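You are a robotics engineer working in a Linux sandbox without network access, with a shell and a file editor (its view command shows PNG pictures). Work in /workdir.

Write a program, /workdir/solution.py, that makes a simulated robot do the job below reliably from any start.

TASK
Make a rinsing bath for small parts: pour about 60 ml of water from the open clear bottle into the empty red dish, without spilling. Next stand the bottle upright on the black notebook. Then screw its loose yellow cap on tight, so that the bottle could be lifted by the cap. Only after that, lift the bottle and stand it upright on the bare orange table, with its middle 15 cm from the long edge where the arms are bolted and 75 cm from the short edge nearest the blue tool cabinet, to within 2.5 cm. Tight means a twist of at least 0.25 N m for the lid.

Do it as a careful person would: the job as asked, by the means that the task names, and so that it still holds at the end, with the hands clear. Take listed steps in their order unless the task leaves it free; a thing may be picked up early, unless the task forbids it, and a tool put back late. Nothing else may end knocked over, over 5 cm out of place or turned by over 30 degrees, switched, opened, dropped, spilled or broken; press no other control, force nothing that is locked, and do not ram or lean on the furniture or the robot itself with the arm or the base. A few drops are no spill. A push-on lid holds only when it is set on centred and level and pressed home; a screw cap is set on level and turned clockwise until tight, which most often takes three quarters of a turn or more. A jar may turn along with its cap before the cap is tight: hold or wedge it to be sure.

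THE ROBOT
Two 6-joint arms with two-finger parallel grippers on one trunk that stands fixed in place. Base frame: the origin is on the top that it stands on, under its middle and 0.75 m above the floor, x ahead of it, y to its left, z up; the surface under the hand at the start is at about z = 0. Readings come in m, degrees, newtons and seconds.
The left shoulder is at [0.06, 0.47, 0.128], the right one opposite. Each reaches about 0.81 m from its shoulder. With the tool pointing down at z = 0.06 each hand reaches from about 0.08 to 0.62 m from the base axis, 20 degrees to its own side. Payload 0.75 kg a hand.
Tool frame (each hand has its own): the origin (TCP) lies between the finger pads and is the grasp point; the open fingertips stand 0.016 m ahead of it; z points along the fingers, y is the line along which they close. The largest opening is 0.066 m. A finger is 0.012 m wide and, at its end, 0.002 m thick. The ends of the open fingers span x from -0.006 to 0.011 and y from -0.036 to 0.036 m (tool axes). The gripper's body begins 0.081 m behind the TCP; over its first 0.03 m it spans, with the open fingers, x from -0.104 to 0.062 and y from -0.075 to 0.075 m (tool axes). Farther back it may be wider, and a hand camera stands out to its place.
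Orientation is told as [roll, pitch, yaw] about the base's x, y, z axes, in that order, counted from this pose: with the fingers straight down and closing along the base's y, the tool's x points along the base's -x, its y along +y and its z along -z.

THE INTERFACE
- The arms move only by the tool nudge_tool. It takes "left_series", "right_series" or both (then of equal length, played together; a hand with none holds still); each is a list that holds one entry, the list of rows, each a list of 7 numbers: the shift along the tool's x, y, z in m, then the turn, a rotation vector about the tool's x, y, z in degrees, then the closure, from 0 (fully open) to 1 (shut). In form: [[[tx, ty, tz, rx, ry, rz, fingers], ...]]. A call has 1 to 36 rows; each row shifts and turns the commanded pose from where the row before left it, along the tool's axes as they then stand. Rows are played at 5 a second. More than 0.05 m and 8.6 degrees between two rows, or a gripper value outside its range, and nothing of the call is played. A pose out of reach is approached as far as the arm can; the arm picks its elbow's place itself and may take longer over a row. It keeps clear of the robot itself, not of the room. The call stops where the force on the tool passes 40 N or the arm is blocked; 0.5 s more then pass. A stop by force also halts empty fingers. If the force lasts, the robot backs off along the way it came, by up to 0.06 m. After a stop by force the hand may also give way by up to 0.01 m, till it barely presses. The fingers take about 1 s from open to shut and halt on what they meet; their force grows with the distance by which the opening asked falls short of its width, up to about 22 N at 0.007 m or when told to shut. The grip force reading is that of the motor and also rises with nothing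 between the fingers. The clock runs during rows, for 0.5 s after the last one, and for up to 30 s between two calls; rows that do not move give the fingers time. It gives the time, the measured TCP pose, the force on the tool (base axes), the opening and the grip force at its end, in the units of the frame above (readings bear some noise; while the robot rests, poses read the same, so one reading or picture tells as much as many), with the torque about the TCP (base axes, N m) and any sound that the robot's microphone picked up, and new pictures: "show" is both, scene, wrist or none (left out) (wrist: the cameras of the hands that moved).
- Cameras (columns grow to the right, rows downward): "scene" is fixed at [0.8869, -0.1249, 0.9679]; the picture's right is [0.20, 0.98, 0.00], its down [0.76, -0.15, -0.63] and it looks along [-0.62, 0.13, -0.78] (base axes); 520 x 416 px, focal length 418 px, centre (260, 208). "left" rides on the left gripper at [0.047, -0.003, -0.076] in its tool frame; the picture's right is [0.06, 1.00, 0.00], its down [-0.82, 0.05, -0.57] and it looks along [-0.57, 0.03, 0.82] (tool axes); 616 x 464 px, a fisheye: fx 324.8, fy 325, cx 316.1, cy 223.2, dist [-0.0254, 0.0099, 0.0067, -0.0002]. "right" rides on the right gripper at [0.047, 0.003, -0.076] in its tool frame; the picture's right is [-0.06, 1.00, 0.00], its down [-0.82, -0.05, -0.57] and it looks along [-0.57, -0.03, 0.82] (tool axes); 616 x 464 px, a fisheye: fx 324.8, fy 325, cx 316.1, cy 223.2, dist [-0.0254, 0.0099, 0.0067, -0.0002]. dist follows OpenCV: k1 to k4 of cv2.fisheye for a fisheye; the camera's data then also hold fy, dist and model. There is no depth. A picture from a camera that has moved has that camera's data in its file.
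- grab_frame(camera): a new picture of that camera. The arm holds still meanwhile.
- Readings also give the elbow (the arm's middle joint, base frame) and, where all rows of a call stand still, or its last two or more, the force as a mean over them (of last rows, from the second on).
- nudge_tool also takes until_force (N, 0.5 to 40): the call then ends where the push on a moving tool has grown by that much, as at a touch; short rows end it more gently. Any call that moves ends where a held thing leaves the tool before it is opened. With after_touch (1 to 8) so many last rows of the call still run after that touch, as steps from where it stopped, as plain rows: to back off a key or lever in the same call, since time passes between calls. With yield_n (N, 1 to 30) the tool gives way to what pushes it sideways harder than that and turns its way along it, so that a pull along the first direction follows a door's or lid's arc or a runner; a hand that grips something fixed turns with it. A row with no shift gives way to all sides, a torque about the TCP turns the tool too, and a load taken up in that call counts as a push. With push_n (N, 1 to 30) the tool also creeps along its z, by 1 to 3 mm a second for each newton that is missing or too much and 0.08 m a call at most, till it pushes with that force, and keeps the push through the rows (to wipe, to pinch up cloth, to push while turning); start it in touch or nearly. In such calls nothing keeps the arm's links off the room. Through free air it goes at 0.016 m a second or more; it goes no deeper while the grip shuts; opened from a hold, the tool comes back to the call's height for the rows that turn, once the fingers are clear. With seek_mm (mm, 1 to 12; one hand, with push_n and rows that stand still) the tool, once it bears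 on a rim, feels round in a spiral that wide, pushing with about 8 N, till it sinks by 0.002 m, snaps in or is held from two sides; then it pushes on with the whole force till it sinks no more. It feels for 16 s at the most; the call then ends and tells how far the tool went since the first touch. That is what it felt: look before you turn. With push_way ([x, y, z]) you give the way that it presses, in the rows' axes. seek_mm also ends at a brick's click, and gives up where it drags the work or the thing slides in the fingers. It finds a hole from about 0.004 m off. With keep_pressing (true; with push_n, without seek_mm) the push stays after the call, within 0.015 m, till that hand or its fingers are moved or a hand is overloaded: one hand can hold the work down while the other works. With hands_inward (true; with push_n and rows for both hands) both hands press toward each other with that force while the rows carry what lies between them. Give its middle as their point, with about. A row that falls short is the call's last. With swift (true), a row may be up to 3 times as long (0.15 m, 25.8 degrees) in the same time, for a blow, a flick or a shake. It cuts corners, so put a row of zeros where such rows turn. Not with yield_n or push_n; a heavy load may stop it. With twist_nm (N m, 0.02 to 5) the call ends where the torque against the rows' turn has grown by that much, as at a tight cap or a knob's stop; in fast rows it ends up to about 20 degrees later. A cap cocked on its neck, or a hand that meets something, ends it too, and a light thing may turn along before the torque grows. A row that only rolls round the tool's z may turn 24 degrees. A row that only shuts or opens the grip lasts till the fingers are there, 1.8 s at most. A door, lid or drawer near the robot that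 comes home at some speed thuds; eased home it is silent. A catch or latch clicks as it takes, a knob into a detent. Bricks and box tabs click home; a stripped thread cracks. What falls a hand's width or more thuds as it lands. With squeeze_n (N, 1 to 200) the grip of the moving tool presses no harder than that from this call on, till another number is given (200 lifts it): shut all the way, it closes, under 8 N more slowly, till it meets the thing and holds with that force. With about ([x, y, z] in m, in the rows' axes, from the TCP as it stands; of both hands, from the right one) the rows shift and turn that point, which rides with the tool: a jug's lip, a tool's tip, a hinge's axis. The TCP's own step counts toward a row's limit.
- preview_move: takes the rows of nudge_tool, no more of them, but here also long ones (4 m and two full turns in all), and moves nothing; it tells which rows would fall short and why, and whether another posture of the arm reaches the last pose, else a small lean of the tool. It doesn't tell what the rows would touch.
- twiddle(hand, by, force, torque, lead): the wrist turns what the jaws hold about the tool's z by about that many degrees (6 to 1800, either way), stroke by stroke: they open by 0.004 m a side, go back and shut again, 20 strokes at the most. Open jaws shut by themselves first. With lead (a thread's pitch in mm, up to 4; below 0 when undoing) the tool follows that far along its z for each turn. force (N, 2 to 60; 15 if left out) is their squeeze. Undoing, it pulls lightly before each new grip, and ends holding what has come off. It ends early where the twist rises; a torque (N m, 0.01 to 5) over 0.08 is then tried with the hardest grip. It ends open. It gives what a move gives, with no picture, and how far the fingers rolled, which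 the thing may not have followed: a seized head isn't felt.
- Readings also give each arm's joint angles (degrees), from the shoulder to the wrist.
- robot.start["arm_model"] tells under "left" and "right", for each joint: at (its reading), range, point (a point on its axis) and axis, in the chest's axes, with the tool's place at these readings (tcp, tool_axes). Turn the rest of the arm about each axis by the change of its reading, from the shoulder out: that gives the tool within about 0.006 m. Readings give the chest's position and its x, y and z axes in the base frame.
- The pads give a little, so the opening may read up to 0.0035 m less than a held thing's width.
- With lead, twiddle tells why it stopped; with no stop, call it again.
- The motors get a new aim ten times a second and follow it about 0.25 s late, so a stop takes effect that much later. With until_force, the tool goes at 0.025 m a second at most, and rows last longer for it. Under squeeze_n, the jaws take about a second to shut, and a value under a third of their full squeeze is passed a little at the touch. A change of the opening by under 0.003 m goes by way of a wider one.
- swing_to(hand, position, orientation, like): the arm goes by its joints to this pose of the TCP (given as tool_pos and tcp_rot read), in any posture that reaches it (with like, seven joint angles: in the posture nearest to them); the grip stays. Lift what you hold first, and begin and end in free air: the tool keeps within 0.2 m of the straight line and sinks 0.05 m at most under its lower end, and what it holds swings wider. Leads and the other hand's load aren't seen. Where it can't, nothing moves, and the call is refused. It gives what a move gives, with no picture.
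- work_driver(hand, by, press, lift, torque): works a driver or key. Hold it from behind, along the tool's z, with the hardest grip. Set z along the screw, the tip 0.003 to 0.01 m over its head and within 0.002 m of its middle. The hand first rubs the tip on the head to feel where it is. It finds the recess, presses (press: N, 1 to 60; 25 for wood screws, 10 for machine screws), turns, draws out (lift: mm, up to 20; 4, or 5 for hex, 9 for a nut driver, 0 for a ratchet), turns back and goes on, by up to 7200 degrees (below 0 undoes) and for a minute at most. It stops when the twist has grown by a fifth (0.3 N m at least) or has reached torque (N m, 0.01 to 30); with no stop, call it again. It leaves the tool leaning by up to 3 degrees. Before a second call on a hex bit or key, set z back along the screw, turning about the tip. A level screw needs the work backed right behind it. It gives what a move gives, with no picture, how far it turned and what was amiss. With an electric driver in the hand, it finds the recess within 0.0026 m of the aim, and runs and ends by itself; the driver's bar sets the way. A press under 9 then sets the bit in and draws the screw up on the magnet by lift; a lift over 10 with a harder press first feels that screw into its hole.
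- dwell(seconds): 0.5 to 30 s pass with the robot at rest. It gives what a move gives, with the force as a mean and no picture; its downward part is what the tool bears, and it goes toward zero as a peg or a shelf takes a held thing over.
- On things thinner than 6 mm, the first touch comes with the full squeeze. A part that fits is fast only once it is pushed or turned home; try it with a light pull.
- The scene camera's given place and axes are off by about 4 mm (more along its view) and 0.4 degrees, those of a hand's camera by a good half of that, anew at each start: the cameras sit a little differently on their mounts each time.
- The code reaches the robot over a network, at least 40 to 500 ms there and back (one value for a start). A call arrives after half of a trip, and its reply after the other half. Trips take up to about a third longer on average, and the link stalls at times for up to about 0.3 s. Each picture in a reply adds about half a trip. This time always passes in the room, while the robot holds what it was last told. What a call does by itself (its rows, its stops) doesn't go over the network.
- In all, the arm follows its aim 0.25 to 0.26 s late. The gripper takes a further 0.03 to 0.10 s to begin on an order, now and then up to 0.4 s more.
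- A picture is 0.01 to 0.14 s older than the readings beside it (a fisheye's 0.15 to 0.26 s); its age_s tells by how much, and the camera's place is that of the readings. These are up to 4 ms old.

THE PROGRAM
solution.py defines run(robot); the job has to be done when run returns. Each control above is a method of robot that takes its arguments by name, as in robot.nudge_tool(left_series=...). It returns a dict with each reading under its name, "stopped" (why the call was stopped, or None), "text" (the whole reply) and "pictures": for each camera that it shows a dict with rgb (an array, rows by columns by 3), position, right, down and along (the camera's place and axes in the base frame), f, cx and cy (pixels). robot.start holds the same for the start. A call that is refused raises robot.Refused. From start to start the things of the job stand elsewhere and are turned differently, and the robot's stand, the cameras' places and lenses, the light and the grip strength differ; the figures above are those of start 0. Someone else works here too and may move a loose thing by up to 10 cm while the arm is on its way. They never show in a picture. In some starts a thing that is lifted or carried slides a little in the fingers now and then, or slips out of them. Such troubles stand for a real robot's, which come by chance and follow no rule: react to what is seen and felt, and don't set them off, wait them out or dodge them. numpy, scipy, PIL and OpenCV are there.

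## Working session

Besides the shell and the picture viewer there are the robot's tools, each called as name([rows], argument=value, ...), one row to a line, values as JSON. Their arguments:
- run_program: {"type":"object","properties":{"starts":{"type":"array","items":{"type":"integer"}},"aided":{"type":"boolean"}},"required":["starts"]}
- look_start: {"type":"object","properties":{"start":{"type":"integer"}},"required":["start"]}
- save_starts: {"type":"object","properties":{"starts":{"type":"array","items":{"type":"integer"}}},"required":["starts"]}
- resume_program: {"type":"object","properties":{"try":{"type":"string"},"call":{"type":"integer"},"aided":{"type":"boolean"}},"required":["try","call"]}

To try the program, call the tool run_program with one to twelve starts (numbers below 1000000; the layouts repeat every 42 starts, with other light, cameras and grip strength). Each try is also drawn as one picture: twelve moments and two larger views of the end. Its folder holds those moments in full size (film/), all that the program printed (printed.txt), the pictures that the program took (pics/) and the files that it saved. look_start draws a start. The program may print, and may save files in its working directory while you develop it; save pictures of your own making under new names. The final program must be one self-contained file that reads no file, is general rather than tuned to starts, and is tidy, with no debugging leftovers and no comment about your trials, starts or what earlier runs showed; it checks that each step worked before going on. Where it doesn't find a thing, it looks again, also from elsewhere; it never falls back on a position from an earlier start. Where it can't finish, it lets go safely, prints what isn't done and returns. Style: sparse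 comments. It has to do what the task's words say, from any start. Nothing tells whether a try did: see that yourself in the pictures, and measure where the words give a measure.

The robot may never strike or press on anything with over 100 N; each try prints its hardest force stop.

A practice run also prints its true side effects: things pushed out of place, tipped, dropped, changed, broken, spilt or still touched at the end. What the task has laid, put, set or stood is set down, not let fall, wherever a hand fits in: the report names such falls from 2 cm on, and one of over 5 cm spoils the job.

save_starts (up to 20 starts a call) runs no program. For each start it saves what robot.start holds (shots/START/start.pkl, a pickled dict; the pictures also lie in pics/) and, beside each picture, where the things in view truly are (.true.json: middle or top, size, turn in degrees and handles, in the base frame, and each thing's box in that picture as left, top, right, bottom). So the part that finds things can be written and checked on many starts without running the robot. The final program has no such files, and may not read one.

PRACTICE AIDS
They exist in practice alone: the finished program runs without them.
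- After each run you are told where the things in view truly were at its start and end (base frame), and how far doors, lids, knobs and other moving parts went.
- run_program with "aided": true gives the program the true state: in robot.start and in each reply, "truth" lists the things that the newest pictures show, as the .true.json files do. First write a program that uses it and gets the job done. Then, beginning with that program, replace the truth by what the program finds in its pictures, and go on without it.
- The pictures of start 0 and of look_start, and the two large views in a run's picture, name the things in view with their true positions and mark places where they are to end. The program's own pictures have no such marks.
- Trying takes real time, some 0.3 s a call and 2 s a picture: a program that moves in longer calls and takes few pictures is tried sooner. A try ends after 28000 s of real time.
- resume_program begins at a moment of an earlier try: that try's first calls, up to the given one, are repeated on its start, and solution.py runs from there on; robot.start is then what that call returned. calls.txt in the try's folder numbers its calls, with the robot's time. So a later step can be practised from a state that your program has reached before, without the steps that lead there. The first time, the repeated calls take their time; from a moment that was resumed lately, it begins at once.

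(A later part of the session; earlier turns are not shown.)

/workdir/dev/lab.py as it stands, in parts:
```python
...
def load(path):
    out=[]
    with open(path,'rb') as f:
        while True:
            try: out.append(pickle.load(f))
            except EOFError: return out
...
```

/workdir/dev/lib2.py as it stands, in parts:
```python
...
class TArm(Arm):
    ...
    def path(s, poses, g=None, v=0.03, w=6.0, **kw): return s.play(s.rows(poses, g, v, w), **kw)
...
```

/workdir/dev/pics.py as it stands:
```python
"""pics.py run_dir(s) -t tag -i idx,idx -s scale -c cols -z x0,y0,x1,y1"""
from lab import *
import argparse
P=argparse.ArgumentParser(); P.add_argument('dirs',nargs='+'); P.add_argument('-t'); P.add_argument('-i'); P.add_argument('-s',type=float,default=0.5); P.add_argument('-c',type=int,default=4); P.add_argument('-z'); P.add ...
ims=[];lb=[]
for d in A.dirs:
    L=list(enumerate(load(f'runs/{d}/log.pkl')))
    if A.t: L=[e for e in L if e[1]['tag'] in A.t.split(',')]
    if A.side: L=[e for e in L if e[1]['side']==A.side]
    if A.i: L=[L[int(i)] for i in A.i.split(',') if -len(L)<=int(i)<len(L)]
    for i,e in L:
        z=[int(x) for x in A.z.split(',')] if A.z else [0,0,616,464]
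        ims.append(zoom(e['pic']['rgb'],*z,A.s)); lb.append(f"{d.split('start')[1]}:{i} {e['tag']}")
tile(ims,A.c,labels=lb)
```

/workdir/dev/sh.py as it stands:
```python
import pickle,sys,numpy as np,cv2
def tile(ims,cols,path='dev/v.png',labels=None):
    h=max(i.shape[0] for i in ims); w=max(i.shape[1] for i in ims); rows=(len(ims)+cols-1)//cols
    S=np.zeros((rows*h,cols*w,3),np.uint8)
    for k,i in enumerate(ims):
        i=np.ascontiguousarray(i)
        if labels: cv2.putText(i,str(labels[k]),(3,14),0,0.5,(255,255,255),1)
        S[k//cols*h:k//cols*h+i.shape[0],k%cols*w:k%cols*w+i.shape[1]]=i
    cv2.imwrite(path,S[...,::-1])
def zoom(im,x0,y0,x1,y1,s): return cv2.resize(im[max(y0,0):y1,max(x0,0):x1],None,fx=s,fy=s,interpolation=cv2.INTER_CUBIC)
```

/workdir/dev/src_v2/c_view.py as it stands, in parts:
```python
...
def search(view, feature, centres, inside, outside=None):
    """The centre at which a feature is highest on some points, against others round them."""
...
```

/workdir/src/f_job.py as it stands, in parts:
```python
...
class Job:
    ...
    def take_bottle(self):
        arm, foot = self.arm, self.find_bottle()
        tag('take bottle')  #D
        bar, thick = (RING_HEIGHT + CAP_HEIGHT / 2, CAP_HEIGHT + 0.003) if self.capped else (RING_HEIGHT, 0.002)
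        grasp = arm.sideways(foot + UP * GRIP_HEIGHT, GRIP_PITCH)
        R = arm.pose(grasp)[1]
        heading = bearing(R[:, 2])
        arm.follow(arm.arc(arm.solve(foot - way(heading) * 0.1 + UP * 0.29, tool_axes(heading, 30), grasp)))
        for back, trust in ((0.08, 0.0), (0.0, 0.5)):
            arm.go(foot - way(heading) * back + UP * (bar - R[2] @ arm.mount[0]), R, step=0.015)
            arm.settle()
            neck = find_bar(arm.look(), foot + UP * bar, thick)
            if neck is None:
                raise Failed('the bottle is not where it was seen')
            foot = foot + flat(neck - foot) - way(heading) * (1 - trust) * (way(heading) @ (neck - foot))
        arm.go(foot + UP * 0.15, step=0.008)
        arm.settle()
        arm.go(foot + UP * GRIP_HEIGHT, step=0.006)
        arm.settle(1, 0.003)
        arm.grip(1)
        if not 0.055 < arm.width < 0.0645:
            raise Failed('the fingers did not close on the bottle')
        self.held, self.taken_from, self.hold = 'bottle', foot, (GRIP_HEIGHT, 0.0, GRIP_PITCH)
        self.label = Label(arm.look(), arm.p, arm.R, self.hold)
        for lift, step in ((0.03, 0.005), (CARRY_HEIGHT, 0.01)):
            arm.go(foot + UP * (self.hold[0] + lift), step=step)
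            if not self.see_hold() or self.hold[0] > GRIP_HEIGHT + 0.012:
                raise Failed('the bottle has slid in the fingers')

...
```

run_program(starts=[7,5,13,0], aided=true)

```text
start 7: the program ran to its end; ended at 584 s after 394 calls; force stops 0; side effects: none; picture: runs/027_start7/film.png
truly, at the start (base frame, m): water bottle middle [0.083, -0.105, 0.107], turned 88.0 degrees; red parts dish middle [0.26, -0.427, 0.023], turned -56.0 degrees; notebook middle [0.46, -0.406, 0.013], turned -50.0 degrees; table front strip top [0.04, 0.15, 0.0], turned -90.0 degrees; front port wheel middle [0.455, 0.376, 0.144], turned to -0.0 degrees (shut 0.0, open 360.0); mouse cord middle [0.387, 0.45, 0.006]; pliers middle [0.289, -0.678, 0.008], turned -10.0 degrees; mouse scroll wheel middle [0.365, 0.244, 0.025], turned to 0.0 degrees (shut 0.0, open 360.0); green wire spool middle [0.572, 0.375, 0.056], turned -90.0 degrees; pendant reverse key middle [0.306, 0.741, 0.033], slid to -0.0 (shut 0.0, open 0.002); computer mouse middle [0.357, 0.213, 0.019], turned -106.0 degrees; small cutting mat middle [0.49, -0.276, 0.005], turned -89.0 degrees; pendant power knob middle [0.259, 0.764, 0.037], turned to 0.0 degrees (shut 0.0, open 90.0); marker pen middle [0.27, -0.755, 0.009], turned -6.0 degrees; rear port wheel middle [0.404, -0.09, 0.178], turned to -0.0 degrees (shut 0.0, open 360.0); pendant spin key middle [0.302, 0.77, 0.033], slid to -0.0 (shut 0.0, open 0.002)
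truly, at the end (base frame, m): water bottle middle [0.044, -0.252, 0.107], turned -1.0 degrees; red parts dish middle [0.261, -0.427, 0.023], turned -56.0 degrees; notebook middle [0.461, -0.406, 0.013], turned -51.0 degrees; table front strip top [0.04, 0.15, 0.0], turned -90.0 degrees; front port wheel middle [0.455, 0.376, 0.144], turned to -0.0 degrees (shut 0.0, open 360.0); mouse cord middle [0.387, 0.45, 0.006]; pliers middle [0.289, -0.678, 0.008], turned -10.0 degrees; lid middle [0.044, -0.252, 0.21], turned 101.0 degrees; green wire spool middle [0.572, 0.375, 0.056], turned -90.0 degrees; computer mouse middle [0.357, 0.213, 0.019], turned -106.0 degrees; marker pen middle [0.27, -0.755, 0.009], turned -6.0 degrees; small cutting mat middle [0.49, -0.276, 0.005], turned -89.0 degrees; rear port wheel middle [0.404, -0.09, 0.178], turned to -0.0 degrees (shut 0.0, open 360.0); battery pack middle [0.47, -0.77, 0.024], turned -80.0 degrees
truly, parts that move: front port wheel turns from 0 (shut) to 360 (open) degrees: -0 at the start, -0 to -0 on the way, -0 at the end; mouse scroll wheel turns from 0 (shut) to 360 (open) degrees: 0 at the start, 0 to 0 on the way, 0 at the end; pendant reverse key slides from 0 (shut) to 2 (open) mm: -0 at the start, -0 to -0 on the way, -0 at the end; pendant power knob turns from 0 (shut) to 90 (open) degrees: 0 at the start, 0 to 0 on the way, 0 at the end; rear port wheel turns from 0 (shut) to 360 (open) degrees: -0 at the start, -0 to -0 on the way, -0 at the end; pendant spin key slides from 0 (shut) to 2 (open) mm: -0 at the start, -0 to -0 on the way, -0 at the end; pendant forward key slides from 0 (shut) to 2 (open) mm: -0 at the start, -0 to -0 on the way, -0 at the end; drill chuck turns from 0 (shut) to 360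 (open) degrees: -0 at the start, -0 to -0 on the way, -0 at the end
* notebook the notebook is not where it was seen
* take bottle the bottle is not where it was seen
ok 59 0.35

start 5: the program ran to its end; ended at 590 s after 335 calls; force stops 1, the hardest at 40 N; side effects: none; picture: runs/027_start5/film.png
truly, at the start (base frame, m): water bottle middle [0.119, -0.184, 0.107], turned -64.0 degrees; red parts dish middle [0.274, -0.418, 0.023], turned 15.0 degrees; notebook middle [0.461, -0.253, 0.013], turned -130.0 degrees; table front strip top [0.04, 0.15, 0.0], turned -90.0 degrees; front port wheel middle [0.455, 0.376, 0.144], turned to -0.0 degrees (shut 0.0, open 360.0); mouse cord middle [0.387, 0.45, 0.006]; pliers middle [0.289, -0.678, 0.008], turned -10.0 degrees; mouse scroll wheel middle [0.365, 0.244, 0.025], turned to 0.0 degrees (shut 0.0, open 360.0); pendant reverse key middle [0.306, 0.741, 0.033], slid to -0.0 (shut 0.0, open 0.002); small cutting mat middle [0.49, -0.276, 0.005], turned -89.0 degrees; computer mouse middle [0.357, 0.213, 0.019], turned -106.0 degrees; pendant power knob middle [0.259, 0.764, 0.037], turned to 0.0 degrees (shut 0.0, open 90.0); rear port wheel middle [0.404, -0.09, 0.178], turned to -0.0 degrees (shut 0.0, open 360.0); pendant spin key middle [0.302, 0.77, 0.033], slid to -0.0 (shut 0.0, open 0.002); marker pen middle [0.27, -0.755, 0.009], turned -6.0 degrees; radio pendant middle [0.327, 0.774, 0.015], turned -82.0 degrees
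truly, at the end (base frame, m): water bottle middle [0.059, -0.255, 0.107], turned 168.0 degrees; red parts dish middle [0.274, -0.418, 0.023], turned 15.0 degrees; notebook middle [0.461, -0.253, 0.013], turned -130.0 degrees; table front strip top [0.04, 0.15, 0.0], turned -90.0 degrees; front port wheel middle [0.455, 0.376, 0.144], turned to -0.0 degrees (shut 0.0, open 360.0); mouse cord middle [0.387, 0.45, 0.006]; lid middle [0.059, -0.255, 0.21], turned 42.0 degrees; pliers middle [0.289, -0.678, 0.008], turned -10.0 degrees; computer mouse middle [0.357, 0.213, 0.019], turned -106.0 degrees; marker pen middle [0.27, -0.755, 0.009], turned -6.0 degrees; rear port wheel middle [0.404, -0.09, 0.178], turned to -0.0 degrees (shut 0.0, open 360.0); small cutting mat middle [0.49, -0.276, 0.005], turned -89.0 degrees
truly, parts that move: front port wheel turns from 0 (shut) to 360 (open) degrees: -0 at the start, -0 to -0 on the way, -0 at the end; mouse scroll wheel turns from 0 (shut) to 360 (open) degrees: 0 at the start, 0 to 0 on the way, 0 at the end; pendant reverse key slides from 0 (shut) to 2 (open) mm: -0 at the start, -0 to -0 on the way, -0 at the end; pendant power knob turns from 0 (shut) to 90 (open) degrees: 0 at the start, 0 to 0 on the way, 0 at the end; rear port wheel turns from 0 (shut) to 360 (open) degrees: -0 at the start, -0 to -0 on the way, -0 at the end; pendant spin key slides from 0 (shut) to 2 (open) mm: -0 at the start, -0 to -0 on the way, -0 at the end; pendant forward key slides from 0 (shut) to 2 (open) mm: -0 at the start, -0 to -0 on the way, -0 at the end; drill chuck turns from 0 (shut) to 360 (open) degrees: -0 at the start, -0 to -0 on the way, -0 at the end
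* tighten the cap is not tight
* take bottle the bottle is not where it was seen
ok 66 0.32

start 13: the program ran to its end; ended at 483 s after 334 calls; force stops 3, the hardest at 42 N; side effects: none; picture: runs/027_start13/film.png
truly, at the start (base frame, m): water bottle middle [0.01, -0.17, 0.107], turned 26.0 degrees; red parts dish middle [0.264, -0.432, 0.023], turned 69.0 degrees; notebook middle [0.45, -0.377, 0.013], turned -131.0 degrees; table front strip top [0.04, 0.15, 0.0], turned -90.0 degrees; front port wheel middle [0.455, 0.376, 0.144], turned to -0.0 degrees (shut 0.0, open 360.0); rear port wheel middle [0.404, -0.09, 0.178], turned to -0.0 degrees (shut 0.0, open 360.0); mouse cord middle [0.387, 0.45, 0.006]; lid middle [0.08, -0.3, 0.007], turned -90.0 degrees; mouse scroll wheel middle [0.365, 0.244, 0.025], turned to 0.0 degrees (shut 0.0, open 360.0); small cutting mat middle [0.49, -0.276, 0.005], turned -89.0 degrees; pendant reverse key middle [0.306, 0.741, 0.033], slid to -0.0 (shut 0.0, open 0.002); computer mouse middle [0.357, 0.213, 0.019], turned -106.0 degrees; pendant power knob middle [0.259, 0.764, 0.037], turned to 0.0 degrees (shut 0.0, open 90.0); pendant spin key middle [0.302, 0.77, 0.033], slid to -0.0 (shut 0.0, open 0.002); radio pendant middle [0.327, 0.774, 0.015], turned -82.0 degrees; pendant forward key middle [0.298, 0.8, 0.033], slid to -0.0 (shut 0.0, open 0.002)
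truly, at the end (base frame, m): water bottle middle [0.448, -0.386, 0.125], turned -173.0 degrees; red parts dish middle [0.264, -0.432, 0.023], turned 69.0 degrees; notebook middle [0.448, -0.378, 0.013], turned -131.0 degrees; table front strip top [0.04, 0.15, 0.0], turned -90.0 degrees; lid middle [0.448, -0.386, 0.229], turned -6.0 degrees; front port wheel middle [0.455, 0.376, 0.144], turned to -0.0 degrees (shut 0.0, open 360.0); small cutting mat middle [0.49, -0.276, 0.005], turned -89.0 degrees; rear port wheel middle [0.404, -0.09, 0.178], turned to -0.0 degrees (shut 0.0, open 360.0); mouse cord middle [0.387, 0.45, 0.006]; large cutting mat middle [0.625, -0.259, 0.002], turned -89.0 degrees; short cross screwdriver middle [0.696, -0.527, 0.017], turned -3.0 degrees; medium flat screwdriver middle [0.709, -0.557, 0.017], turned -3.0 degrees; computer mouse middle [0.357, 0.213, 0.019], turned -106.0 degrees; deck screw middle [0.609, -0.012, 0.347], turned -90.0 degrees; red wire spool middle [0.617, -0.097, 0.046], turned -90.0 degrees; deck screw middle [0.609, 0.173, 0.347], turned -90.0 degrees
truly, parts that move: front port wheel turns from 0 (shut) to 360 (open) degrees: -0 at the start, -0 to -0 on the way, -0 at the end; rear port wheel turns from 0 (shut) to 360 (open) degrees: -0 at the start, -0 to -0 on the way, -0 at the end; mouse scroll wheel turns from 0 (shut) to 360 (open) degrees: 0 at the start, 0 to 0 on the way, 0 at the end; pendant reverse key slides from 0 (shut) to 2 (open) mm: -0 at the start, -0 to -0 on the way, -0 at the end; pendant power knob turns from 0 (shut) to 90 (open) degrees: 0 at the start, 0 to 0 on the way, 0 at the end; pendant spin key slides from 0 (shut) to 2 (open) mm: -0 at the start, -0 to -0 on the way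, -0 at the end; pendant forward key slides from 0 (shut) to 2 (open) mm: -0 at the start, -0 to -0 on the way, -0 at the end; drill chuck turns from 0 (shut) to 360 (open) degrees: -0 at the start, -0 to -0 on the way, -0 at the end
* tighten the cap is not tight
* tighten the cap is not tight
* tighten the cap is not tight
Not done: screw the cap on tight; stand the bottle at its place on the table (the cap is not tight).

start 0: the program ran to its end; ended at 616 s after 342 calls; force stops 3, the hardest at 40 N; side effects: none; picture: runs/027_start0/film.png
truly, at the start (base frame, m): water bottle middle [0.052, -0.217, 0.107], turned 144.0 degrees; red parts dish middle [0.252, -0.325, 0.023], turned -112.0 degrees; notebook middle [0.454, -0.299, 0.013], turned 166.0 degrees; table front strip top [0.04, 0.15, 0.0], turned -90.0 degrees; front port wheel middle [0.455, 0.376, 0.144], turned to -0.0 degrees (shut 0.0, open 360.0); mouse cord middle [0.387, 0.45, 0.006]; mouse scroll wheel middle [0.365, 0.244, 0.025], turned to 0.0 degrees (shut 0.0, open 360.0); rear port wheel middle [0.404, -0.09, 0.178], turned to -0.0 degrees (shut 0.0, open 360.0); lid middle [0.08, -0.3, 0.007], turned -90.0 degrees; pendant reverse key middle [0.306, 0.741, 0.033], slid to -0.0 (shut 0.0, open 0.002); pliers middle [0.29, -0.678, 0.008], turned -10.0 degrees; computer mouse middle [0.357, 0.213, 0.019], turned -106.0 degrees; small cutting mat middle [0.49, -0.276, 0.005], turned -89.0 degrees; pendant power knob middle [0.258, 0.764, 0.037], turned to 0.0 degrees (shut 0.0, open 90.0); pendant spin key middle [0.302, 0.77, 0.033], slid to -0.0 (shut 0.0, open 0.002); deck screw middle [0.609, 0.173, 0.347], turned -90.0 degrees
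truly, at the end (base frame, m): water bottle middle [0.454, -0.322, 0.125], turned -5.0 degrees; red parts dish middle [0.252, -0.325, 0.023], turned -112.0 degrees; notebook middle [0.454, -0.3, 0.013], turned 166.0 degrees; table front strip top [0.04, 0.15, 0.0], turned -90.0 degrees; lid middle [0.454, -0.322, 0.229], turned 35.0 degrees; front port wheel middle [0.455, 0.376, 0.144], turned to -0.0 degrees (shut 0.0, open 360.0); rear port wheel middle [0.404, -0.09, 0.178], turned to -0.0 degrees (shut 0.0, open 360.0); small cutting mat middle [0.49, -0.276, 0.005], turned -89.0 degrees; mouse cord middle [0.387, 0.45, 0.006]; large cutting mat middle [0.625, -0.259, 0.002], turned -89.0 degrees; deck screw middle [0.61, -0.012, 0.347], turned -90.0 degrees; red wire spool middle [0.617, -0.097, 0.046], turned -90.0 degrees; green wire spool middle [0.572, 0.375, 0.056], turned -90.0 degrees; pendant reverse key middle [0.306, 0.741, 0.033], slid to -0.0 (shut 0.0, open 0.002); red stop button middle [0.648, 0.003, 0.422], slid to 0.0 (shut 0.0, open 0.006); computer mouse middle [0.357, 0.213, 0.019], turned -106.0 degrees
truly, parts that move: front port wheel turns from 0 (shut) to 360 (open) degrees: -0 at the start, -0 to -0 on the way, -0 at the end; mouse scroll wheel turns from 0 (shut) to 360 (open) degrees: 0 at the start, 0 to 0 on the way, 0 at the end; rear port wheel turns from 0 (shut) to 360 (open) degrees: -0 at the start, -0 to -0 on the way, -0 at the end; pendant reverse key slides from 0 (shut) to 2 (open) mm: -0 at the start, -0 to -0 on the way, -0 at the end; pendant power knob turns from 0 (shut) to 90 (open) degrees: 0 at the start, 0 to 0 on the way, 0 at the end; pendant spin key slides from 0 (shut) to 2 (open) mm: -0 at the start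, -0 to -0 on the way, -0 at the end; pendant forward key slides from 0 (shut) to 2 (open) mm: -0 at the start, -0 to -0 on the way, -0 at the end; battery isolator knob turns from 0 (shut) to 90 (open) degrees: 90 at the start, 90 to 90 on the way, 90 at the end
* tighten the cap is not tight
* tighten the cap is not tight
* tighten the cap is not tight
Not done: screw the cap on tight; stand the bottle at its place on the table (the cap is not tight).
```

```bash
cd /workdir; cat > dev/tw.py <<'EOF'
import sys,re
for d in sys.argv[1:]:
    print('-----',d); on=False; last=''; out=[]
    for l in open(f'runs/{d}/notes.txt'):
        if l.startswith('== '): on=l.split()[1] in ('screw','tighten')
        if not on: continue
        if l.startswith('  . '):
            m=re.search(r"p \[(.*?)\] e \[(.*?)\].* q \[(.*?)\] F \[(.*?)\] Tz (\S+) w (\S+) \S+ (.*)",l); last=f"p {[round(float(x)*1000,1) for x in m[1].split()]} q6 {m[3].split()[-1]} F [{m[4]}] Tz {m[5]} {m[7][:30]}"
        elif l.startswith('  pic'):
            m=re.findall(r"\('(?:bottle|lid)', \[(.*?)\], (\S+), (\S+)\)",l)
            if len(m)==2: print('   ',last,'| b',m[0][0],m[0][1],m[0][2],'lid z',m[1][0].split()[-1],'rel',round((float(m[1][1])-float(m[0][1])+180)%360-180))
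        elif l.startswith(('TWIST','HEIGHT','FAILED','==')): print(l.rstrip())
EOF
python dev/tw.py 027_start7 027_start13 | cut -c1-170
```

```text
----- 027_start7
== screw
    p [474.1, -416.9, 245.6] q6 -71.1 F [-3.0, -1.0, 10.7] Tz 0.05  | b 0.466, -0.414, 0.126 0.0 0 lid z 0.231 rel -94
    p [473.7, -415.6, 244.5] q6 18.9 F [-7.4, -1.0, 5.5] Tz 0.07  | b 0.466, -0.413, 0.126 -3.0 1 lid z 0.23 rel 179
    p [474.3, -417.0, 243.8] q6 108.9 F [-4.1, 0.5, 6.7] Tz 0.13  | b 0.466, -0.417, 0.125 -27.0 0 lid z 0.229 rel 113
    p [473.9, -415.9, 244.0] q6 138.9 F [-10.9, -1.2, 1.1] Tz 0.17  | b 0.465, -0.415, 0.125 -56.0 0 lid z 0.229 rel 112
HEIGHT [-0.6 -0.4  2.7]
== tighten
    p [471.0, -416.3, 295.2] q6 -170. F [2.6, -0.3, 4.4] Tz -0.01  | b 0.465, -0.415, 0.125 -57.0 0 lid z 0.229 rel 112
    p [474.6, -417.3, 258.4] q6 -171. F [-4.3, -1.3, -1.3] Tz 0.03  | b 0.465, -0.415, 0.125 -57.0 0 lid z 0.229 rel 112
    p [473.6, -417.3, 257.8] q6 -170.8 F [-2.3, 0.3, 0.0] Tz -0.03  | b 0.465, -0.415, 0.125 -57.0 0 lid z 0.229 rel 112
    p [475.1, -417.2, 256.8] q6 -155.9 F [15.4, 2.5, 19.3] Tz 0.06  | b 0.466, -0.415, 0.126 -57.0 0 lid z 0.229 rel 112
TWIST 22 0.347
    p [474.8, -416.2, 256.5] q6 -133.2 F [1.6, 0.5, 31.2] Tz 0.36  | b 0.466, -0.414, 0.125 -68.0 0 lid z 0.229 rel 101
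    p [475.1, -417.6, 257.5] q6 -132.3 F [-12.9, -0.6, 10.9] Tz -0.02  | b 0.47, -0.41, 0.126 -69.0 3 lid z 0.23 rel 102
----- 027_start13
== screw
    p [435.1, -374.6, 241.4] q6 -68.1 F [7.2, 0.8, 16.5] Tz 0.04  | b 0.449, -0.381, 0.125 -73.0 0 lid z 0.231 rel -21
    p [434.4, -374.3, 240.4] q6 22. F [4.7, 0.8, 14.1] Tz 0.05  | b 0.449, -0.381, 0.125 -73.0 0 lid z 0.23 rel -112
    p [434.1, -374.1, 239.6] q6 111.8 F [-0.6, 0.1, 8.4] Tz 0.16  | b 0.448, -0.382, 0.125 -93.0 0 lid z 0.229 rel 178
HEIGHT [-2.3 -1.5  3. ]
== tighten
    p [432.1, -375.5, 285.3] q6 -167.2 F [9.6, 2.6, 7.5] Tz 0.0  | b 0.449, -0.382, 0.125 -94.0 0 lid z 0.229 rel 179
    p [435.9, -374.9, 254.3] q6 -167.5 F [1.9, -0.7, 4.1] Tz 0.05  | b 0.449, -0.382, 0.125 -94.0 0 lid z 0.229 rel 179
    p [437.2, -377.0, 247.9] q6 -152.5 F [11.6, 2.0, 19.7] Tz -0.01  | b 0.449, -0.382, 0.125 -94.0 0 lid z 0.229 rel 179
TWIST 22 -0.137
    p [436.4, -377.0, 247.8] q6 -140.5 F [-3.5, -0.9, 0.8] Tz -0.1 stopped in row 7 (right hand): | b 0.449, -0.382, 0.125 -95.0 0 lid z 0.229 rel 167
    p [435.5, -377.3, 259.6] q6 -140.6 F [-12.8, -2.8, -9.5] Tz 0.0  | b 0.449, -0.382, 0.125 -95.0 0 lid z 0.229 rel 167
FAILED the cap is not tight
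    p [435.5, -377.3, 259.6] q6 -140.6 F [-12.8, -2.8, -9.5] Tz 0.0  | b 0.449, -0.382, 0.125 -95.0 0 lid z 0.229 rel 167
== tighten
    p [434.7, -375.9, 276.9] q6 -166.9 F [-15.6, -4.2, -11.1] Tz 0.0  | b 0.449, -0.382, 0.125 -95.0 0 lid z 0.229 rel 167
    p [436.5, -375.5, 252.7] q6 -167.8 F [6.4, 2.3, -0.3] Tz 0.03  | b 0.449, -0.382, 0.125 -95.0 0 lid z 0.229 rel 167
    p [435.5, -374.9, 253.4] q6 -167.7 F [2.1, -1.3, -1.8] Tz 0.06  | b 0.449, -0.382, 0.125 -95.0 0 lid z 0.229 rel 167
    p [434.6, -374.5, 248.1] q6 -152.8 F [13.0, 3.2, 15.3] Tz 0.04  | b 0.449, -0.382, 0.125 -95.0 0 lid z 0.229 rel 167
TWIST 22 0.307
    p [433.5, -374.9, 246.7] q6 -130.2 F [5.3, 1.3, 30.9] Tz 0.33  | b 0.448, -0.383, 0.125 -116.0 0 lid z 0.229 rel 166
TWIST 24.0 -0.073
    p [432.6, -375.0, 247.8] q6 -106.3 F [-2.3, -0.6, 2.7] Tz -0.05 stopped in row 9 (right hand): | b 0.447, -0.383, 0.125 -140.0 0 lid z 0.229 rel 167
    p [431.8, -374.9, 259.6] q6 -106.2 F [-12.9, -3.2, -9.8] Tz -0.01  | b 0.447, -0.383, 0.125 -140.0 0 lid z 0.229 rel 167
FAILED the cap is not tight
    p [431.8, -374.9, 259.6] q6 -106.2 F [-12.9, -3.2, -9.8] Tz -0.01  | b 0.447, -0.383, 0.125 -140.0 0 lid z 0.229 rel 167
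== tighten
    p [432.6, -377.3, 277.8] q6 -167.4 F [-14.8, -3.9, -11.7] Tz 0.01  | b 0.447, -0.383, 0.125 -140.0 0 lid z 0.229 rel 167
    p [433.8, -375.5, 251.7] q6 -167.3 F [10.7, 2.9, 4.4] Tz -0.05  | b 0.447, -0.383, 0.125 -140.0 0 lid z 0.229 rel 167
    p [434.6, -377.4, 250.4] q6 -152.6 F [12.3, 2.8, 7.9] Tz 0.01  | b 0.447, -0.383, 0.125 -140.0 0 lid z 0.229 rel 167
TWIST 22 0.187
    p [433.1, -375.0, 247.4] q6 -129.1 F [5.3, 1.7, 23.2] Tz 0.22  | b 0.447, -0.382, 0.125 -157.0 0 lid z 0.229 rel 166
TWIST 28.0 0.207
    p [432.2, -373.0, 247.0] q6 -105.4 F [5.7, 4.3, 29.1] Tz 0.24  | b 0.447, -0.383, 0.125 -163.0 0 lid z 0.229 rel 167
TWIST 34.0 0.237
    p [432.2, -372.6, 247.0] q6 -81.5 F [0.9, 1.8, 31.3] Tz 0.27  | b 0.447, -0.386, 0.126 -168.0 1 lid z 0.229 rel 166
TWIST 40.0 -0.123
    p [432.1, -371.6, 249.0] q6 -60.2 F [1.4, 1.5, 5.7] Tz -0.09 stopped in row 9 (right hand): | b 0.446, -0.388, 0.126 -173.0 2 lid z 0.23 rel 167
    p [431.0, -372.2, 259.9] q6 -60.4 F [-8.4, -2.1, -8.2] Tz -0.03  | b 0.448, -0.386, 0.125 -173.0 0 lid z 0.229 rel 167
FAILED the cap is not tight
    p [431.0, -372.2, 259.9] q6 -60.4 F [-8.4, -2.1, -8.2] Tz -0.03  | b 0.448, -0.386, 0.125 -173.0 0 lid z 0.229 rel 167
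```

```bash
cd /workdir && python dev/tw.py 027_start5 027_start0 | cut -c1-150; grep -h -B2 "^TWIST" runs/027_start13/notes.txt | sed -E "s/ q \[[^]]*\]//" | cut -c1-220 | head -12
```

```text
----- 027_start5
== screw
    p [467.6, -269.3, 244.1] q6 -71.2 F [10.8, 4.1, 15.9] Tz 0.06  | b 0.465, -0.264, 0.125 -116.0 0 lid z 0.231 rel 37
    p [466.6, -269.1, 243.3] q6 19.1 F [2.6, 0.5, 9.6] Tz 0.04  | b 0.465, -0.265, 0.125 -120.0 0 lid z 0.23 rel -50
    p [466.5, -268.6, 242.4] q6 108.8 F [0.4, 1.6, 8.3] Tz 0.14  | b 0.464, -0.264, 0.125 -143.0 0 lid z 0.229 rel -116
    p [466.0, -267.8, 242.3] q6 169. F [6.3, 3.7, 14.0] Tz 0.18  | b 0.463, -0.263, 0.125 157.0 0 lid z 0.229 rel -117
HEIGHT [-2.5 -2.1  3.7]
== tighten
    p [462.3, -270.5, 290.9] q6 -169.7 F [5.8, 2.7, 3.2] Tz -0.05  | b 0.464, -0.264, 0.125 157.0 0 lid z 0.229 rel -117
    p [467.4, -269.2, 262.3] q6 -170.5 F [5.0, 2.9, 6.9] Tz -0.01  | b 0.464, -0.264, 0.125 157.0 0 lid z 0.229 rel -117
    p [468.7, -269.1, 255.4] q6 -155.6 F [14.7, 6.6, 21.6] Tz -0.01  | b 0.464, -0.264, 0.125 157.0 0 lid z 0.229 rel -117
    p [466.3, -270.8, 270.3] q6 -155.6 F [-6.2, -3.6, -5.7] Tz 0.05  | b 0.464, -0.264, 0.125 157.0 0 lid z 0.229 rel -117
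FAILED the cap is not tight
    p [466.3, -270.8, 270.3] q6 -155.6 F [-6.2, -3.6, -5.7] Tz 0.05  | b 0.464, -0.264, 0.125 157.0 0 lid z 0.229 rel -117
== tighten
    p [472.4, -272.1, 282.0] q6 -170.1 F [-19.4, -8.1, -11.9] Tz 0.0  | b 0.464, -0.264, 0.125 157.0 0 lid z 0.229 rel -117
    p [466.6, -268.8, 260.7] q6 -169.8 F [22.3, 10.3, 10.5] Tz 0.08  | b 0.464, -0.264, 0.125 157.0 0 lid z 0.229 rel -117
    p [465.6, -268.6, 255.4] q6 -155.3 F [18.8, 9.1, 13.1] Tz 0.04  | b 0.464, -0.264, 0.125 157.0 0 lid z 0.229 rel -117
TWIST 22 0.24
    p [465.5, -269.2, 254.7] q6 -132.2 F [-4.3, -3.2, 16.9] Tz 0.25  | b 0.463, -0.265, 0.125 141.0 0 lid z 0.229 rel -124
TWIST 28.0 0.32
    p [465.1, -269.4, 254.5] q6 -108.6 F [4.5, 2.3, 30.0] Tz 0.33  | b 0.462, -0.266, 0.125 120.0 0 lid z 0.229 rel -127
    p [466.3, -268.9, 255.6] q6 -107.4 F [12.5, 6.4, 11.0] Tz 0.03  right hand out of reach, appr | b 0.468, -0.261, 0.127 120.0 4 lid z 0.23 rel -127
----- 027_start0
== screw
    p [446.4, -317.8, 240.9] q6 -69.1 F [1.9, -0.8, 11.8] Tz 0.04  | b 0.455, -0.317, 0.125 71.0 0 lid z 0.231 rel -156
    p [446.4, -318.1, 240.2] q6 20.9 F [-6.7, -3.8, 2.4] Tz 0.06  | b 0.455, -0.318, 0.125 70.0 0 lid z 0.23 rel 115
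    p [446.5, -317.7, 239.1] q6 110.4 F [6.0, 1.3, 15.5] Tz 0.16  | b 0.454, -0.318, 0.125 45.0 0 lid z 0.229 rel 50
HEIGHT [-2.2 -0.9  3.7]
== tighten
    p [442.8, -318.4, 289.7] q6 -168.4 F [8.4, 4.0, 7.1] Tz 0.01  | b 0.479, -0.316, 0.125 42.0 0 lid z 0.229 rel 50
    p [472.0, -315.4, 258.9] q6 -170.1 F [2.9, -0.7, 7.4] Tz 0.03  | b 0.479, -0.316, 0.125 42.0 0 lid z 0.229 rel 50
    p [473.8, -313.8, 252.5] q6 -154.1 F [12.8, 5.8, 19.3] Tz 0.03  | b 0.48, -0.316, 0.126 42.0 0 lid z 0.229 rel 50
TWIST 22 0.277
    p [473.5, -313.7, 251.5] q6 -131.3 F [4.2, 3.1, 33.0] Tz 0.3  | b 0.48, -0.315, 0.125 31.0 0 lid z 0.229 rel 40
    p [471.8, -314.0, 267.2] q6 -130.5 F [-16.4, -6.6, -10.6] Tz -0.04  | b 0.48, -0.315, 0.125 30.0 0 lid z 0.229 rel 41
FAILED the cap is not tight
    p [471.8, -314.0, 267.2] q6 -130.5 F [-16.4, -6.6, -10.6] Tz -0.04  | b 0.48, -0.315, 0.125 30.0 0 lid z 0.229 rel 41
== tighten
    p [445.9, -321.3, 280.3] q6 -167.9 F [-14.8, -7.0, -11.1] Tz 0.0  | b 0.452, -0.321, 0.125 31.0 0 lid z 0.229 rel 41
    p [443.6, -319.9, 254.8] q6 -168.8 F [18.2, 6.6, 7.8] Tz -0.05  | b 0.452, -0.321, 0.125 31.0 0 lid z 0.229 rel 41
    p [443.4, -320.0, 254.8] q6 -168.8 F [15.4, 5.6, 7.4] Tz -0.02  | b 0.452, -0.321, 0.125 31.0 0 lid z 0.229 rel 41
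    p [443.1, -320.3, 252.5] q6 -154. F [14.0, 4.8, 14.8] Tz 0.01  | b 0.451, -0.321, 0.125 31.0 0 lid z 0.229 rel 41
TWIST 22 0.273
    p [442.5, -320.8, 251.5] q6 -131.3 F [6.7, 2.7, 28.9] Tz 0.29  | b 0.451, -0.321, 0.125 9.0 0 lid z 0.229 rel 40
TWIST 26.0 -0.097
    p [442.3, -320.9, 252.3] q6 -128.4 F [-0.6, 0.1, 2.4] Tz -0.08 stopped in row 3 (right hand): | b 0.451, -0.321, 0.125 7.0 0 lid z 0.229 rel 39
    p [440.8, -321.5, 265.0] q6 -129.1 F [-10.6, -4.3, -6.7] Tz -0.08  | b 0.451, -0.321, 0.125 7.0 0 lid z 0.229 rel 39
FAILED the cap is not tight
    p [440.8, -321.5, 265.0] q6 -129.1 F [-10.6, -4.3, -6.7] Tz -0.08  | b 0.451, -0.321, 0.125 7.0 0 lid z 0.229 rel 39
== tighten
    p [443.3, -322.5, 279.7] q6 -169.2 F [-14.7, -5.3, -10.1] Tz 0.0  | b 0.451, -0.321, 0.125 7.0 0 lid z 0.229 rel 39
    p [443.4, -320.1, 251.9] q6 -169. F [5.2, 1.9, -2.6] Tz 0.02  | b 0.451, -0.321, 0.125 7.0 0 lid z 0.229 rel 39
    p [442.6, -320.3, 252.4] q6 -168.7 F [2.5, 1.6, -3.2] Tz 0.03  | b 0.451, -0.321, 0.125 7.0 0 lid z 0.229 rel 39
    p [442.2, -321.2, 252.9] q6 -153.8 F [14.7, 5.9, 11.4] Tz 0.05  | b 0.451, -0.321, 0.125 7.0 0 lid z 0.229 rel 39
TWIST 22 0.153
    p [440.3, -318.5, 252.0] q6 -130.6 F [-0.4, 1.5, 22.2] Tz 0.19  | b 0.452, -0.321, 0.125 4.0 0 lid z 0.229 rel 39
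TWIST 28.0 0.233
    p [440.2, -316.1, 251.8] q6 -106.4 F [0.6, 2.5, 26.0] Tz 0.27  | b 0.453, -0.322, 0.125 -4.0 0 lid z 0.229 rel 39
    p [438.9, -316.4, 264.9] q6 -105.8 F [-7.9, -2.7, -4.5] Tz 0.01  | b 0.454, -0.322, 0.125 -5.0 0 lid z 0.229 rel 40
FAILED the cap is not tight
    p [438.9, -316.4, 264.9] q6 -105.8 F [-7.9, -2.7, -4.5] Tz 0.01  | b 0.454, -0.322, 0.125 -5.0 0 lid z 0.229 rel 40
  . 2 r t 355.2 p [ 0.437  -0.377   0.2469] e [-1.2  1.9 -1.7] [-0.1  0.3  0.2] F [5.4, 1.2, 35.1] Tz 0.03 w 0.0235 0.1 
  . 9 r t 357.3 p [ 0.4364 -0.377   0.2478] e [-0.6  1.9 -2.6] [ -0.    0.4 -11.7] F [-3.5, -0.9, 0.8] Tz -0.1 w 0.0235 0.1 stopped in row 7 (right hand): the force on the tool passed its limit at 40 N (the readings are 
TWIST 22 -0.137
--
  . 2 r t 420.2 p [ 0.4337 -0.3746  0.2467] e [ 2.4 -0.5 -1.4] [-0.3  0.1 -0.4] F [-2.7, -0.8, 22.4] Tz 0.02 w 0.0237 0.0 
  . 9 r t 422.8 p [ 0.4335 -0.3749  0.2467] e [ 2.6 -0.3 -1.4] [ 0.   0.2 -1.8] F [5.3, 1.3, 30.9] Tz 0.33 w 0.0237 0.7 
TWIST 22 0.307
--
  . 2 r t 424.2 p [ 0.4332 -0.3749  0.2466] e [ 2.9 -0.3 -1.3] [ 0.   0.1 -0.9] F [-4.6, -2.3, 22.4] Tz 0.21 w 0.0237 0.2 
  . 9 r t 427.0 p [ 0.4326 -0.375   0.2478] e [ 3.5 -0.2 -2.5] [-0.   0.2 -2. ] F [-2.3, -0.6, 2.7] Tz -0.05 w 0.0237 0.1 stopped in row 9 (right hand): the force on the tool passed its limit at 40 N (the readings are fr
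TWIST 24.0 -0.073
--
```

```bash
cd /workdir && sed -n "/^HEIGHT \[-2.2 -0.9/,/^TWIST/p" runs/027_start0/notes.txt | sed "s/'bottle', /b/; s/'lid', /l/; s/  pic /P/" | sed -E "s/ q \[[^]]*\]//" | cut -c1-170 | head -9; echo; n=$(grep -n "FAILED the cap is not" runs/027_start0/notes.txt | head -1 | cut -d: -f1);  sed -n "$n,$((n+16))p" runs/027_start0/notes.txt | sed "s/'bottle', /b/; s/'lid', /l/; s/  pic /P/" | sed -E "s/ q \[[^]]*\]//" | cut -c1-170; python - <<'EOF'
import sys; sys.path.insert(0,'dev')
from lab import *
L=load('runs/027_start0/log.pkl')
print([t for t in L[-1]['truth'] if t['name']=='lid'])
last={}
for i,e in enumerate(L):
    for t in e['truth'] or []:
        if t['name'] in('notebook','red parts dish'):
            k=(t['centre'],t['yaw'])
            if last.get(t['name'])!=k: print(i,e['tag'],t['name'],k)
            last[t['name']]=k
EOF
```

```text
HEIGHT [-2.2 -0.9  3.7]
  . 2 r t 364.0 p [ 0.4464 -0.3175  0.2397] e [ 1.8  1.2 -3.1] [-0.2  0.4  0.4] F [-1.1, -1.2, -9.1] Tz 0.04 w 0.0302 21.8 
  . 1 r t 365.4 p [ 0.4465 -0.3175  0.2401] e [ 1.7  1.2 -3.6] [-0.2  0.5  0.4] F [1.6, 0.1, -5.3] Tz 0.04 w 0.049 0.0 
== tighten
  . 6 r t 367.5 p [ 0.4433 -0.3183  0.2922] e [  4.8   2.  -14.6] [-0.9  2.3  0.3] F [-13.7, -6.3, -10.2] Tz 0.03 w 0.049 0.1 
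  . 36 r t 375.8 p [ 0.4428 -0.3184  0.2897] e [  3.2   1.3 -12.2] [-0.9  2.   0.5] F [8.4, 4.0, 7.1] Tz 0.01 w 0.049 0.1 
P54 right (b[0.479, -0.316, 0.125], 42.0, 0) (l[0.479, -0.316, 0.229], 92.0, 0)
    cap search [ 0.47   -0.3141  0.2226] 0.1
    cap top [ 0.4721 -0.3152  0.2226] 0.89 0.78

FAILED the cap is not tight
P59 right (b[0.48, -0.315, 0.125], 30.0, 0) (l[0.48, -0.315, 0.229], 71.0, 0)
== recover
  . 1 r t 406.3 p [ 0.472  -0.3139  0.2673] e [ 1.4  0.6 -2.8] [-0.1  0.3 -0. ] F [-8.6, -2.9, -4.0] Tz -0.05 w 0.0659 0.2 
  . 3 r t 407.9 p [ 0.4713 -0.3143  0.2873] e [ 2.1  1.  -2.3] [-0.1  0.3 -0. ] F [-18.2, -6.3, -12.4] Tz -0.05 w 0.0659 0.0 
== locate cap
  . 20 r t 412.9 p [ 0.3424 -0.3649  0.3287] e [-1.6  0.6  1.3] [ 0.3 -0.3 -0.4] F [7.7, 4.9, 7.8] Tz 0.01 w 0.0659 0.0 
P60 right (b[0.48, -0.315, 0.125], 30.0, 0) (l[0.48, -0.315, 0.229], 71.0, 0)
    cap search [ 0.4725 -0.3142  0.2226] 0.08
    cap top [ 0.474  -0.313   0.2226] 0.58 1.0
on book [-0.0306  0.0089  0.0001]
on book [-0.0306  0.0089  0.0001]
== locate notebook
  . 5 r t 415.6 p [ 0.3322 -0.3509  0.3308] e [ 1.7  3.3 -0.8] [-0.3  1.   0.2] F [-7.0, -5.0, -10.1] Tz -0.06 w 0.0659 0.0 
P61 right (b[0.48, -0.315, 0.125], 30.0, 0) (l[0.48, -0.315, 0.229], 71.0, 0)
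    book search [ 0.4384 -0.2973  0.019 ] 168 0.25
    book [  0.4456  -0.2976   0.019    0.       0.     165.9921] 1.0 0.68
[{'name': 'lid', 'centre': [0.454, -0.322, 0.229], 'size': [0.032, 0.032, 0.013], 'yaw': 35.0, 'tilt': 0, 'foot_top_z': [0.223, 0.236]}]
0 survey red parts dish ([0.252, -0.325, 0.023], -112.0)
0 survey notebook ([0.454, -0.299, 0.013], 166.0)
50 seat cap notebook ([0.454, -0.299, 0.012], 166.0)
54 tighten notebook ([0.454, -0.299, 0.013], 166.0)
56 tighten notebook ([0.454, -0.299, 0.012], 166.0)
58 tighten notebook ([0.454, -0.299, 0.013], 166.0)
66 take bottle notebook ([0.454, -0.299, 0.012], 166.0)
67 take bottle notebook ([0.454, -0.299, 0.013], 166.0)
76 tighten notebook ([0.454, -0.299, 0.012], 166.0)
79 tighten notebook ([0.454, -0.299, 0.013], 166.0)
85 tighten notebook ([0.454, -0.299, 0.012], 166.0)
88 tighten notebook ([0.454, -0.3, 0.013], 166.0)
```

```bash
cd /workdir && grep -n "stopped\|out of reach" runs/027_start*/notes.txt | sed -E "s/ q \[[^]]*\]//" | cut -c1-210;  sed -n "/== seat cap/,/== tighten/p" runs/027_start0/notes.txt | sed "s/'bottle', /b/; s/'lid', /l/; s/  pic /P/" | sed -E "s/ q \[[^]]*\]//" | cut -c1-150 | tail -42 | head -32
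```

```text
runs/027_start0/notes.txt:430:  . 2 r t 400.4 p [ 0.4734 -0.3133  0.2526] e [-1.3 -1.9 -0. ] [-0.   0.  -0.8] F [-1.9, -1.0, 0.7] Tz -0.01 w 0.0231 0.9 stopped in row 2 (right hand): the force on the tool passe
runs/027_start0/notes.txt:562:  . 9 r t 552.0 p [ 0.4423 -0.3209  0.2523] e [ 1.5  1.1 -5.8] [ -0.1   0.8 -22.5] F [-0.6, 0.1, 2.4] Tz -0.08 w 0.0234 0.1 stopped in row 3 (right hand): the force on the tool pas
runs/027_start0/notes.txt:617:  . 2 r t 607.8 p [ 0.4401 -0.3156  0.2526] e [ 3.2 -4.6 -0.1] [-0.2 -0.3 -0.6] F [0.2, -0.7, 2.9] Tz 0.05 w 0.0235 0.7 stopped in row 2 (right hand): the force on the tool passed 
runs/027_start13/notes.txt:435:  . 9 r t 357.3 p [ 0.4364 -0.377   0.2478] e [-0.6  1.9 -2.6] [ -0.    0.4 -11.7] F [-3.5, -0.9, 0.8] Tz -0.1 w 0.0235 0.1 stopped in row 7 (right hand): the force on the tool pa
runs/027_start13/notes.txt:515:  . 9 r t 427.0 p [ 0.4326 -0.375   0.2478] e [ 3.5 -0.2 -2.5] [-0.   0.2 -2. ] F [-2.3, -0.6, 2.7] Tz -0.05 w 0.0237 0.1 stopped in row 9 (right hand): the force on the tool pass
runs/027_start13/notes.txt:572:  . 9 r t 477.3 p [ 0.4321 -0.3716  0.249 ] e [ 1.9 -4.4  2.2] [-0.3 -0.8 -4.2] F [1.4, 1.5, 5.7] Tz -0.09 w 0.0237 0.5 stopped in row 9 (right hand): the force on the tool passed
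runs/027_start5/notes.txt:427:  . 2 r t 389.6 p [ 0.4687 -0.2694  0.2555] e [-1.9  0.2 -7.3] [-0.7  1.4  0. ] F [-7.2, -3.5, -3.2] Tz 0.03 w 0.0228 0.0 stopped in row 2 (right hand): the force on the tool passe
runs/027_start5/notes.txt:500:  . 1 r t 469.0 p [ 0.4663 -0.2689  0.2556] e [-2.  -1.1 10.9] [ 0.4 -1.   1. ] F [12.5, 6.4, 11.0] Tz 0.03 w 0.0495 0.0  right hand out of reach, approached as far as the arm can:
FEEL 0 [-0.3  0.3 17.5] 2.2
  . 1 r t 323.7 p [ 0.4474 -0.3166  0.2519] e [ 0.8  0.3 -2.8] [-0.2  0.2  0.2] F [17.1, 7.3, 8.3] Tz 0.0 w 0.0302 21.9 
FEEL 0 [-0.6  0.2 16.8] 2.5
  . 1 r t 324.9 p [ 0.4477 -0.3164  0.2508] e [ 0.5  0.1 -2.7] [-0.3  0.3 -0.3] F [12.7, 5.2, 3.5] Tz 0.04 w 0.0302 22.1 
FEEL 0 [-0.3  0.4 15.7] 2.4
  . 1 r t 326.1 p [ 0.4477 -0.3165  0.2508] e [ 0.5  0.2 -3.7] [-0.3  0.3  0.2] F [11.4, 5.6, 4.9] Tz -0.01 w 0.0302 21.9 
FEEL 0 [-0.3  0.3 15.7] 3.3
  . 1 r t 327.3 p [ 0.4477 -0.3163  0.2488] e [ 0.5  0.  -2.7] [-0.3  0.4 -0.4] F [15.5, 6.4, 7.7] Tz 0.06 w 0.0302 22.1 
FEEL 0 [-0.3  0.5 13.7] 2.4
  . 1 r t 328.5 p [ 0.448  -0.3165  0.2483] e [ 0.2  0.2 -3.2] [-0.3  0.4  0.3] F [15.0, 6.8, 8.1] Tz 0.01 w 0.0302 21.7 
FEEL 0 [ 0.   0.3 13.2] 2.8
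  . 1 r t 329.7 p [ 0.4479 -0.3168  0.2471] e [ 0.3  0.5 -3. ] [-0.3  0.4 -0.7] F [13.2, 5.5, 5.9] Tz 0.03 w 0.0302 22.2 
FEEL 0 [-0.1  0.  12. ] 2.6
  . 1 r t 330.9 p [ 0.4475 -0.3171  0.2455] e [ 0.7  0.8 -2.4] [-0.3  0.2  0.2] F [16.8, 7.9, 7.4] Tz -0.03 w 0.0302 21.8 
FEEL 0 [-0.5 -0.3 10.4] 2.1
  . 1 r t 332.1 p [ 0.4479 -0.317   0.2445] e [ 0.3  0.7 -2.4] [-0.3  0.4 -0.6] F [15.7, 6.8, 6.7] Tz -0.01 w 0.0302 21.8 
FEEL 0 [-0.1 -0.2  9.4] 2.1
  . 1 r t 333.2 p [ 0.4484 -0.3166  0.2425] e [-0.2  0.3 -1.5] [-0.4  0.5  0.4] F [15.8, 6.9, 8.1] Tz -0.04 w 0.0302 22.1 
FEEL 0 [0.5 0.3 7.5] 1.3
  . 1 r t 334.3 p [ 0.4481 -0.3167  0.2425] e [ 0.1  0.4 -3. ] [-0.4  0.6  0.2] F [16.8, 7.2, 9.2] Tz 0.0 w 0.0302 22.8 
  . 1 r t 335.5 p [ 0.4475 -0.317   0.2425] e [ 0.7  0.7 -4.4] [-0.5  0.8  0.2] F [14.9, 6.6, 9.3] Tz -0.05 w 0.0302 22.1 
  . 1 r t 336.7 p [ 0.4473 -0.3171  0.2424] e [ 0.9  0.8 -5.8] [-0.5  0.9  0.2] F [15.4, 5.9, 10.3] Tz 0.0 w 0.0302 22.2 
P50 right (b[0.455, -0.317, 0.125], 72.0, 0) (l[0.455, -0.317, 0.232], 8.0, 0)
HEIGHT [-0.9  0.8  6.9]
== screw
  . 2 r t 338.8 p [ 0.4471 -0.3174  0.2419] e [ 1.1  1.1 -5.3] [-0.5  1.   0.2] F [10.3, 4.0, 19.1] Tz 0.05 w 0.0298 22.3 
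  . 7 r t 341.2 p [ 0.447  -0.3178  0.2417] e [ 1.2  1.5 -5.1] [-0.4  1.  -0.6] F [-1.2, -0.4, 10.1] Tz 0.05 w 0.0298 22.6 
  . 7 r t 343.6 p [ 0.4466 -0.3179  0.2414] e [ 1.6  1.6 -4.8] [-0.3  0.8 -0.1] F [3.0, -0.2, 12.0] Tz 0.06 w 0.0302 22.0 
  . 7 r t 346.0 p [ 0.4464 -0.3178  0.2409] e [ 1.8  1.5 -4.4] [-0.2  0.7 -0.1] F [1.9, -0.8, 11.8] Tz 0.04 w 0.0302 21.6 
P51 right (b[0.455, -0.317, 0.125], 71.0, 0) (l[0.454, -0.318, 0.231], -85.0, 0)
  . 7 r t 349.1 p [ 0.4463 -0.3177  0.2406] e [ 1.9  1.4 -4.1] [-0.1  0.7 -0.2] F [-3.1, -1.7, 6.9] Tz 0.09 w 0.0302 22.2 
  . 7 r t 351.4 p [ 0.4464 -0.318   0.2404] e [ 1.8  1.7 -3.9] [-0.1  0.6 -0.2] F [-8.2, -3.2, 2.1] Tz 0.04 w 0.0302 21.7 
```

```bash
cd /workdir && python dev/pics.py 027_start0 -t "screw,tighten" -i 0,3,4,5,6,7 -s 0.7 -c 3; grep -c FEEL runs/027_start*/notes.txt; grep -h "SEE CAP\|^pinpoint\|cap in hand\|^HEIGHT" runs/027_start*/notes.txt
```

```text
runs/027_start0/notes.txt:11
runs/027_start13/notes.txt:12
runs/027_start5/notes.txt:9
runs/027_start7/notes.txt:11
pinpoint [ 0.0721 -0.2998 -0.0006  0.0007  0.0003] [0.0002]
cap in hand [0.0003 0.001  0.0162]
cap in hand [0.0001 0.0008 0.0162]
SEE CAP [ 0.3  0.7 15.6]
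SEE CAP [-0.2  0.7 16.2]
SEE CAP [-0.1  0.7 16.1]
SEE CAP [-0.2  0.8 16.2]
pinpoint [ 0.4482 -0.3163  0.2189  0.0004 -0.0001] [0.0002]
HEIGHT [-0.9  0.8  6.9]
HEIGHT [-2.2 -0.9  3.7]
pinpoint [ 0.0658 -0.2992 -0.0005 -0.0001 -0.0012] [0.0003]
cap in hand [-0.     -0.0004  0.0183]
SEE CAP [-0.5 -0.  17.6]
SEE CAP [-0.9 -0.1 18.2]
SEE CAP [-0.9 -0.1 18.2]
SEE CAP [-0.9 -0.1 18.2]
pinpoint [ 0.437  -0.3732  0.2183 -0.      0.0002] [0.0002]
HEIGHT [-0.4 -0.4  6.4]
HEIGHT [-2.3 -1.5  3. ]
pinpoint [ 0.0831 -0.3011 -0.0009  0.0013  0.0009] [0.0003]
cap in hand [-0.0005 -0.0007  0.018 ]
cap in hand [-0.0004 -0.0006  0.018 ]
SEE CAP [-0.3 -0.8 17.7]
SEE CAP [-0.8 -0.8 18.4]
SEE CAP [-0.9 -0.9 18.4]
SEE CAP [-1.  -0.7 18.6]
pinpoint [ 0.4682 -0.2665  0.2205  0.      0.0002] [0.]
HEIGHT [-0.1 -1.5  6.5]
HEIGHT [-2.5 -2.1  3.7]
pinpoint [ 0.091  -0.2987 -0.001   0.0004 -0.0004] [0.0003]
cap in hand [-0.0004  0.0007  0.0184]
SEE CAP [-2.2  0.5 18. ]
SEE CAP [-2.7  0.3 18.6]
SEE CAP [-2.7  0.3 18.5]
SEE CAP [-2.6  0.3 18.6]
pinpoint [ 0.4754 -0.4162  0.2228 -0.     -0.0002] [0.0003]
HEIGHT [-0.2 -0.7  5.3]
HEIGHT [-0.6 -0.4  2.7]
```

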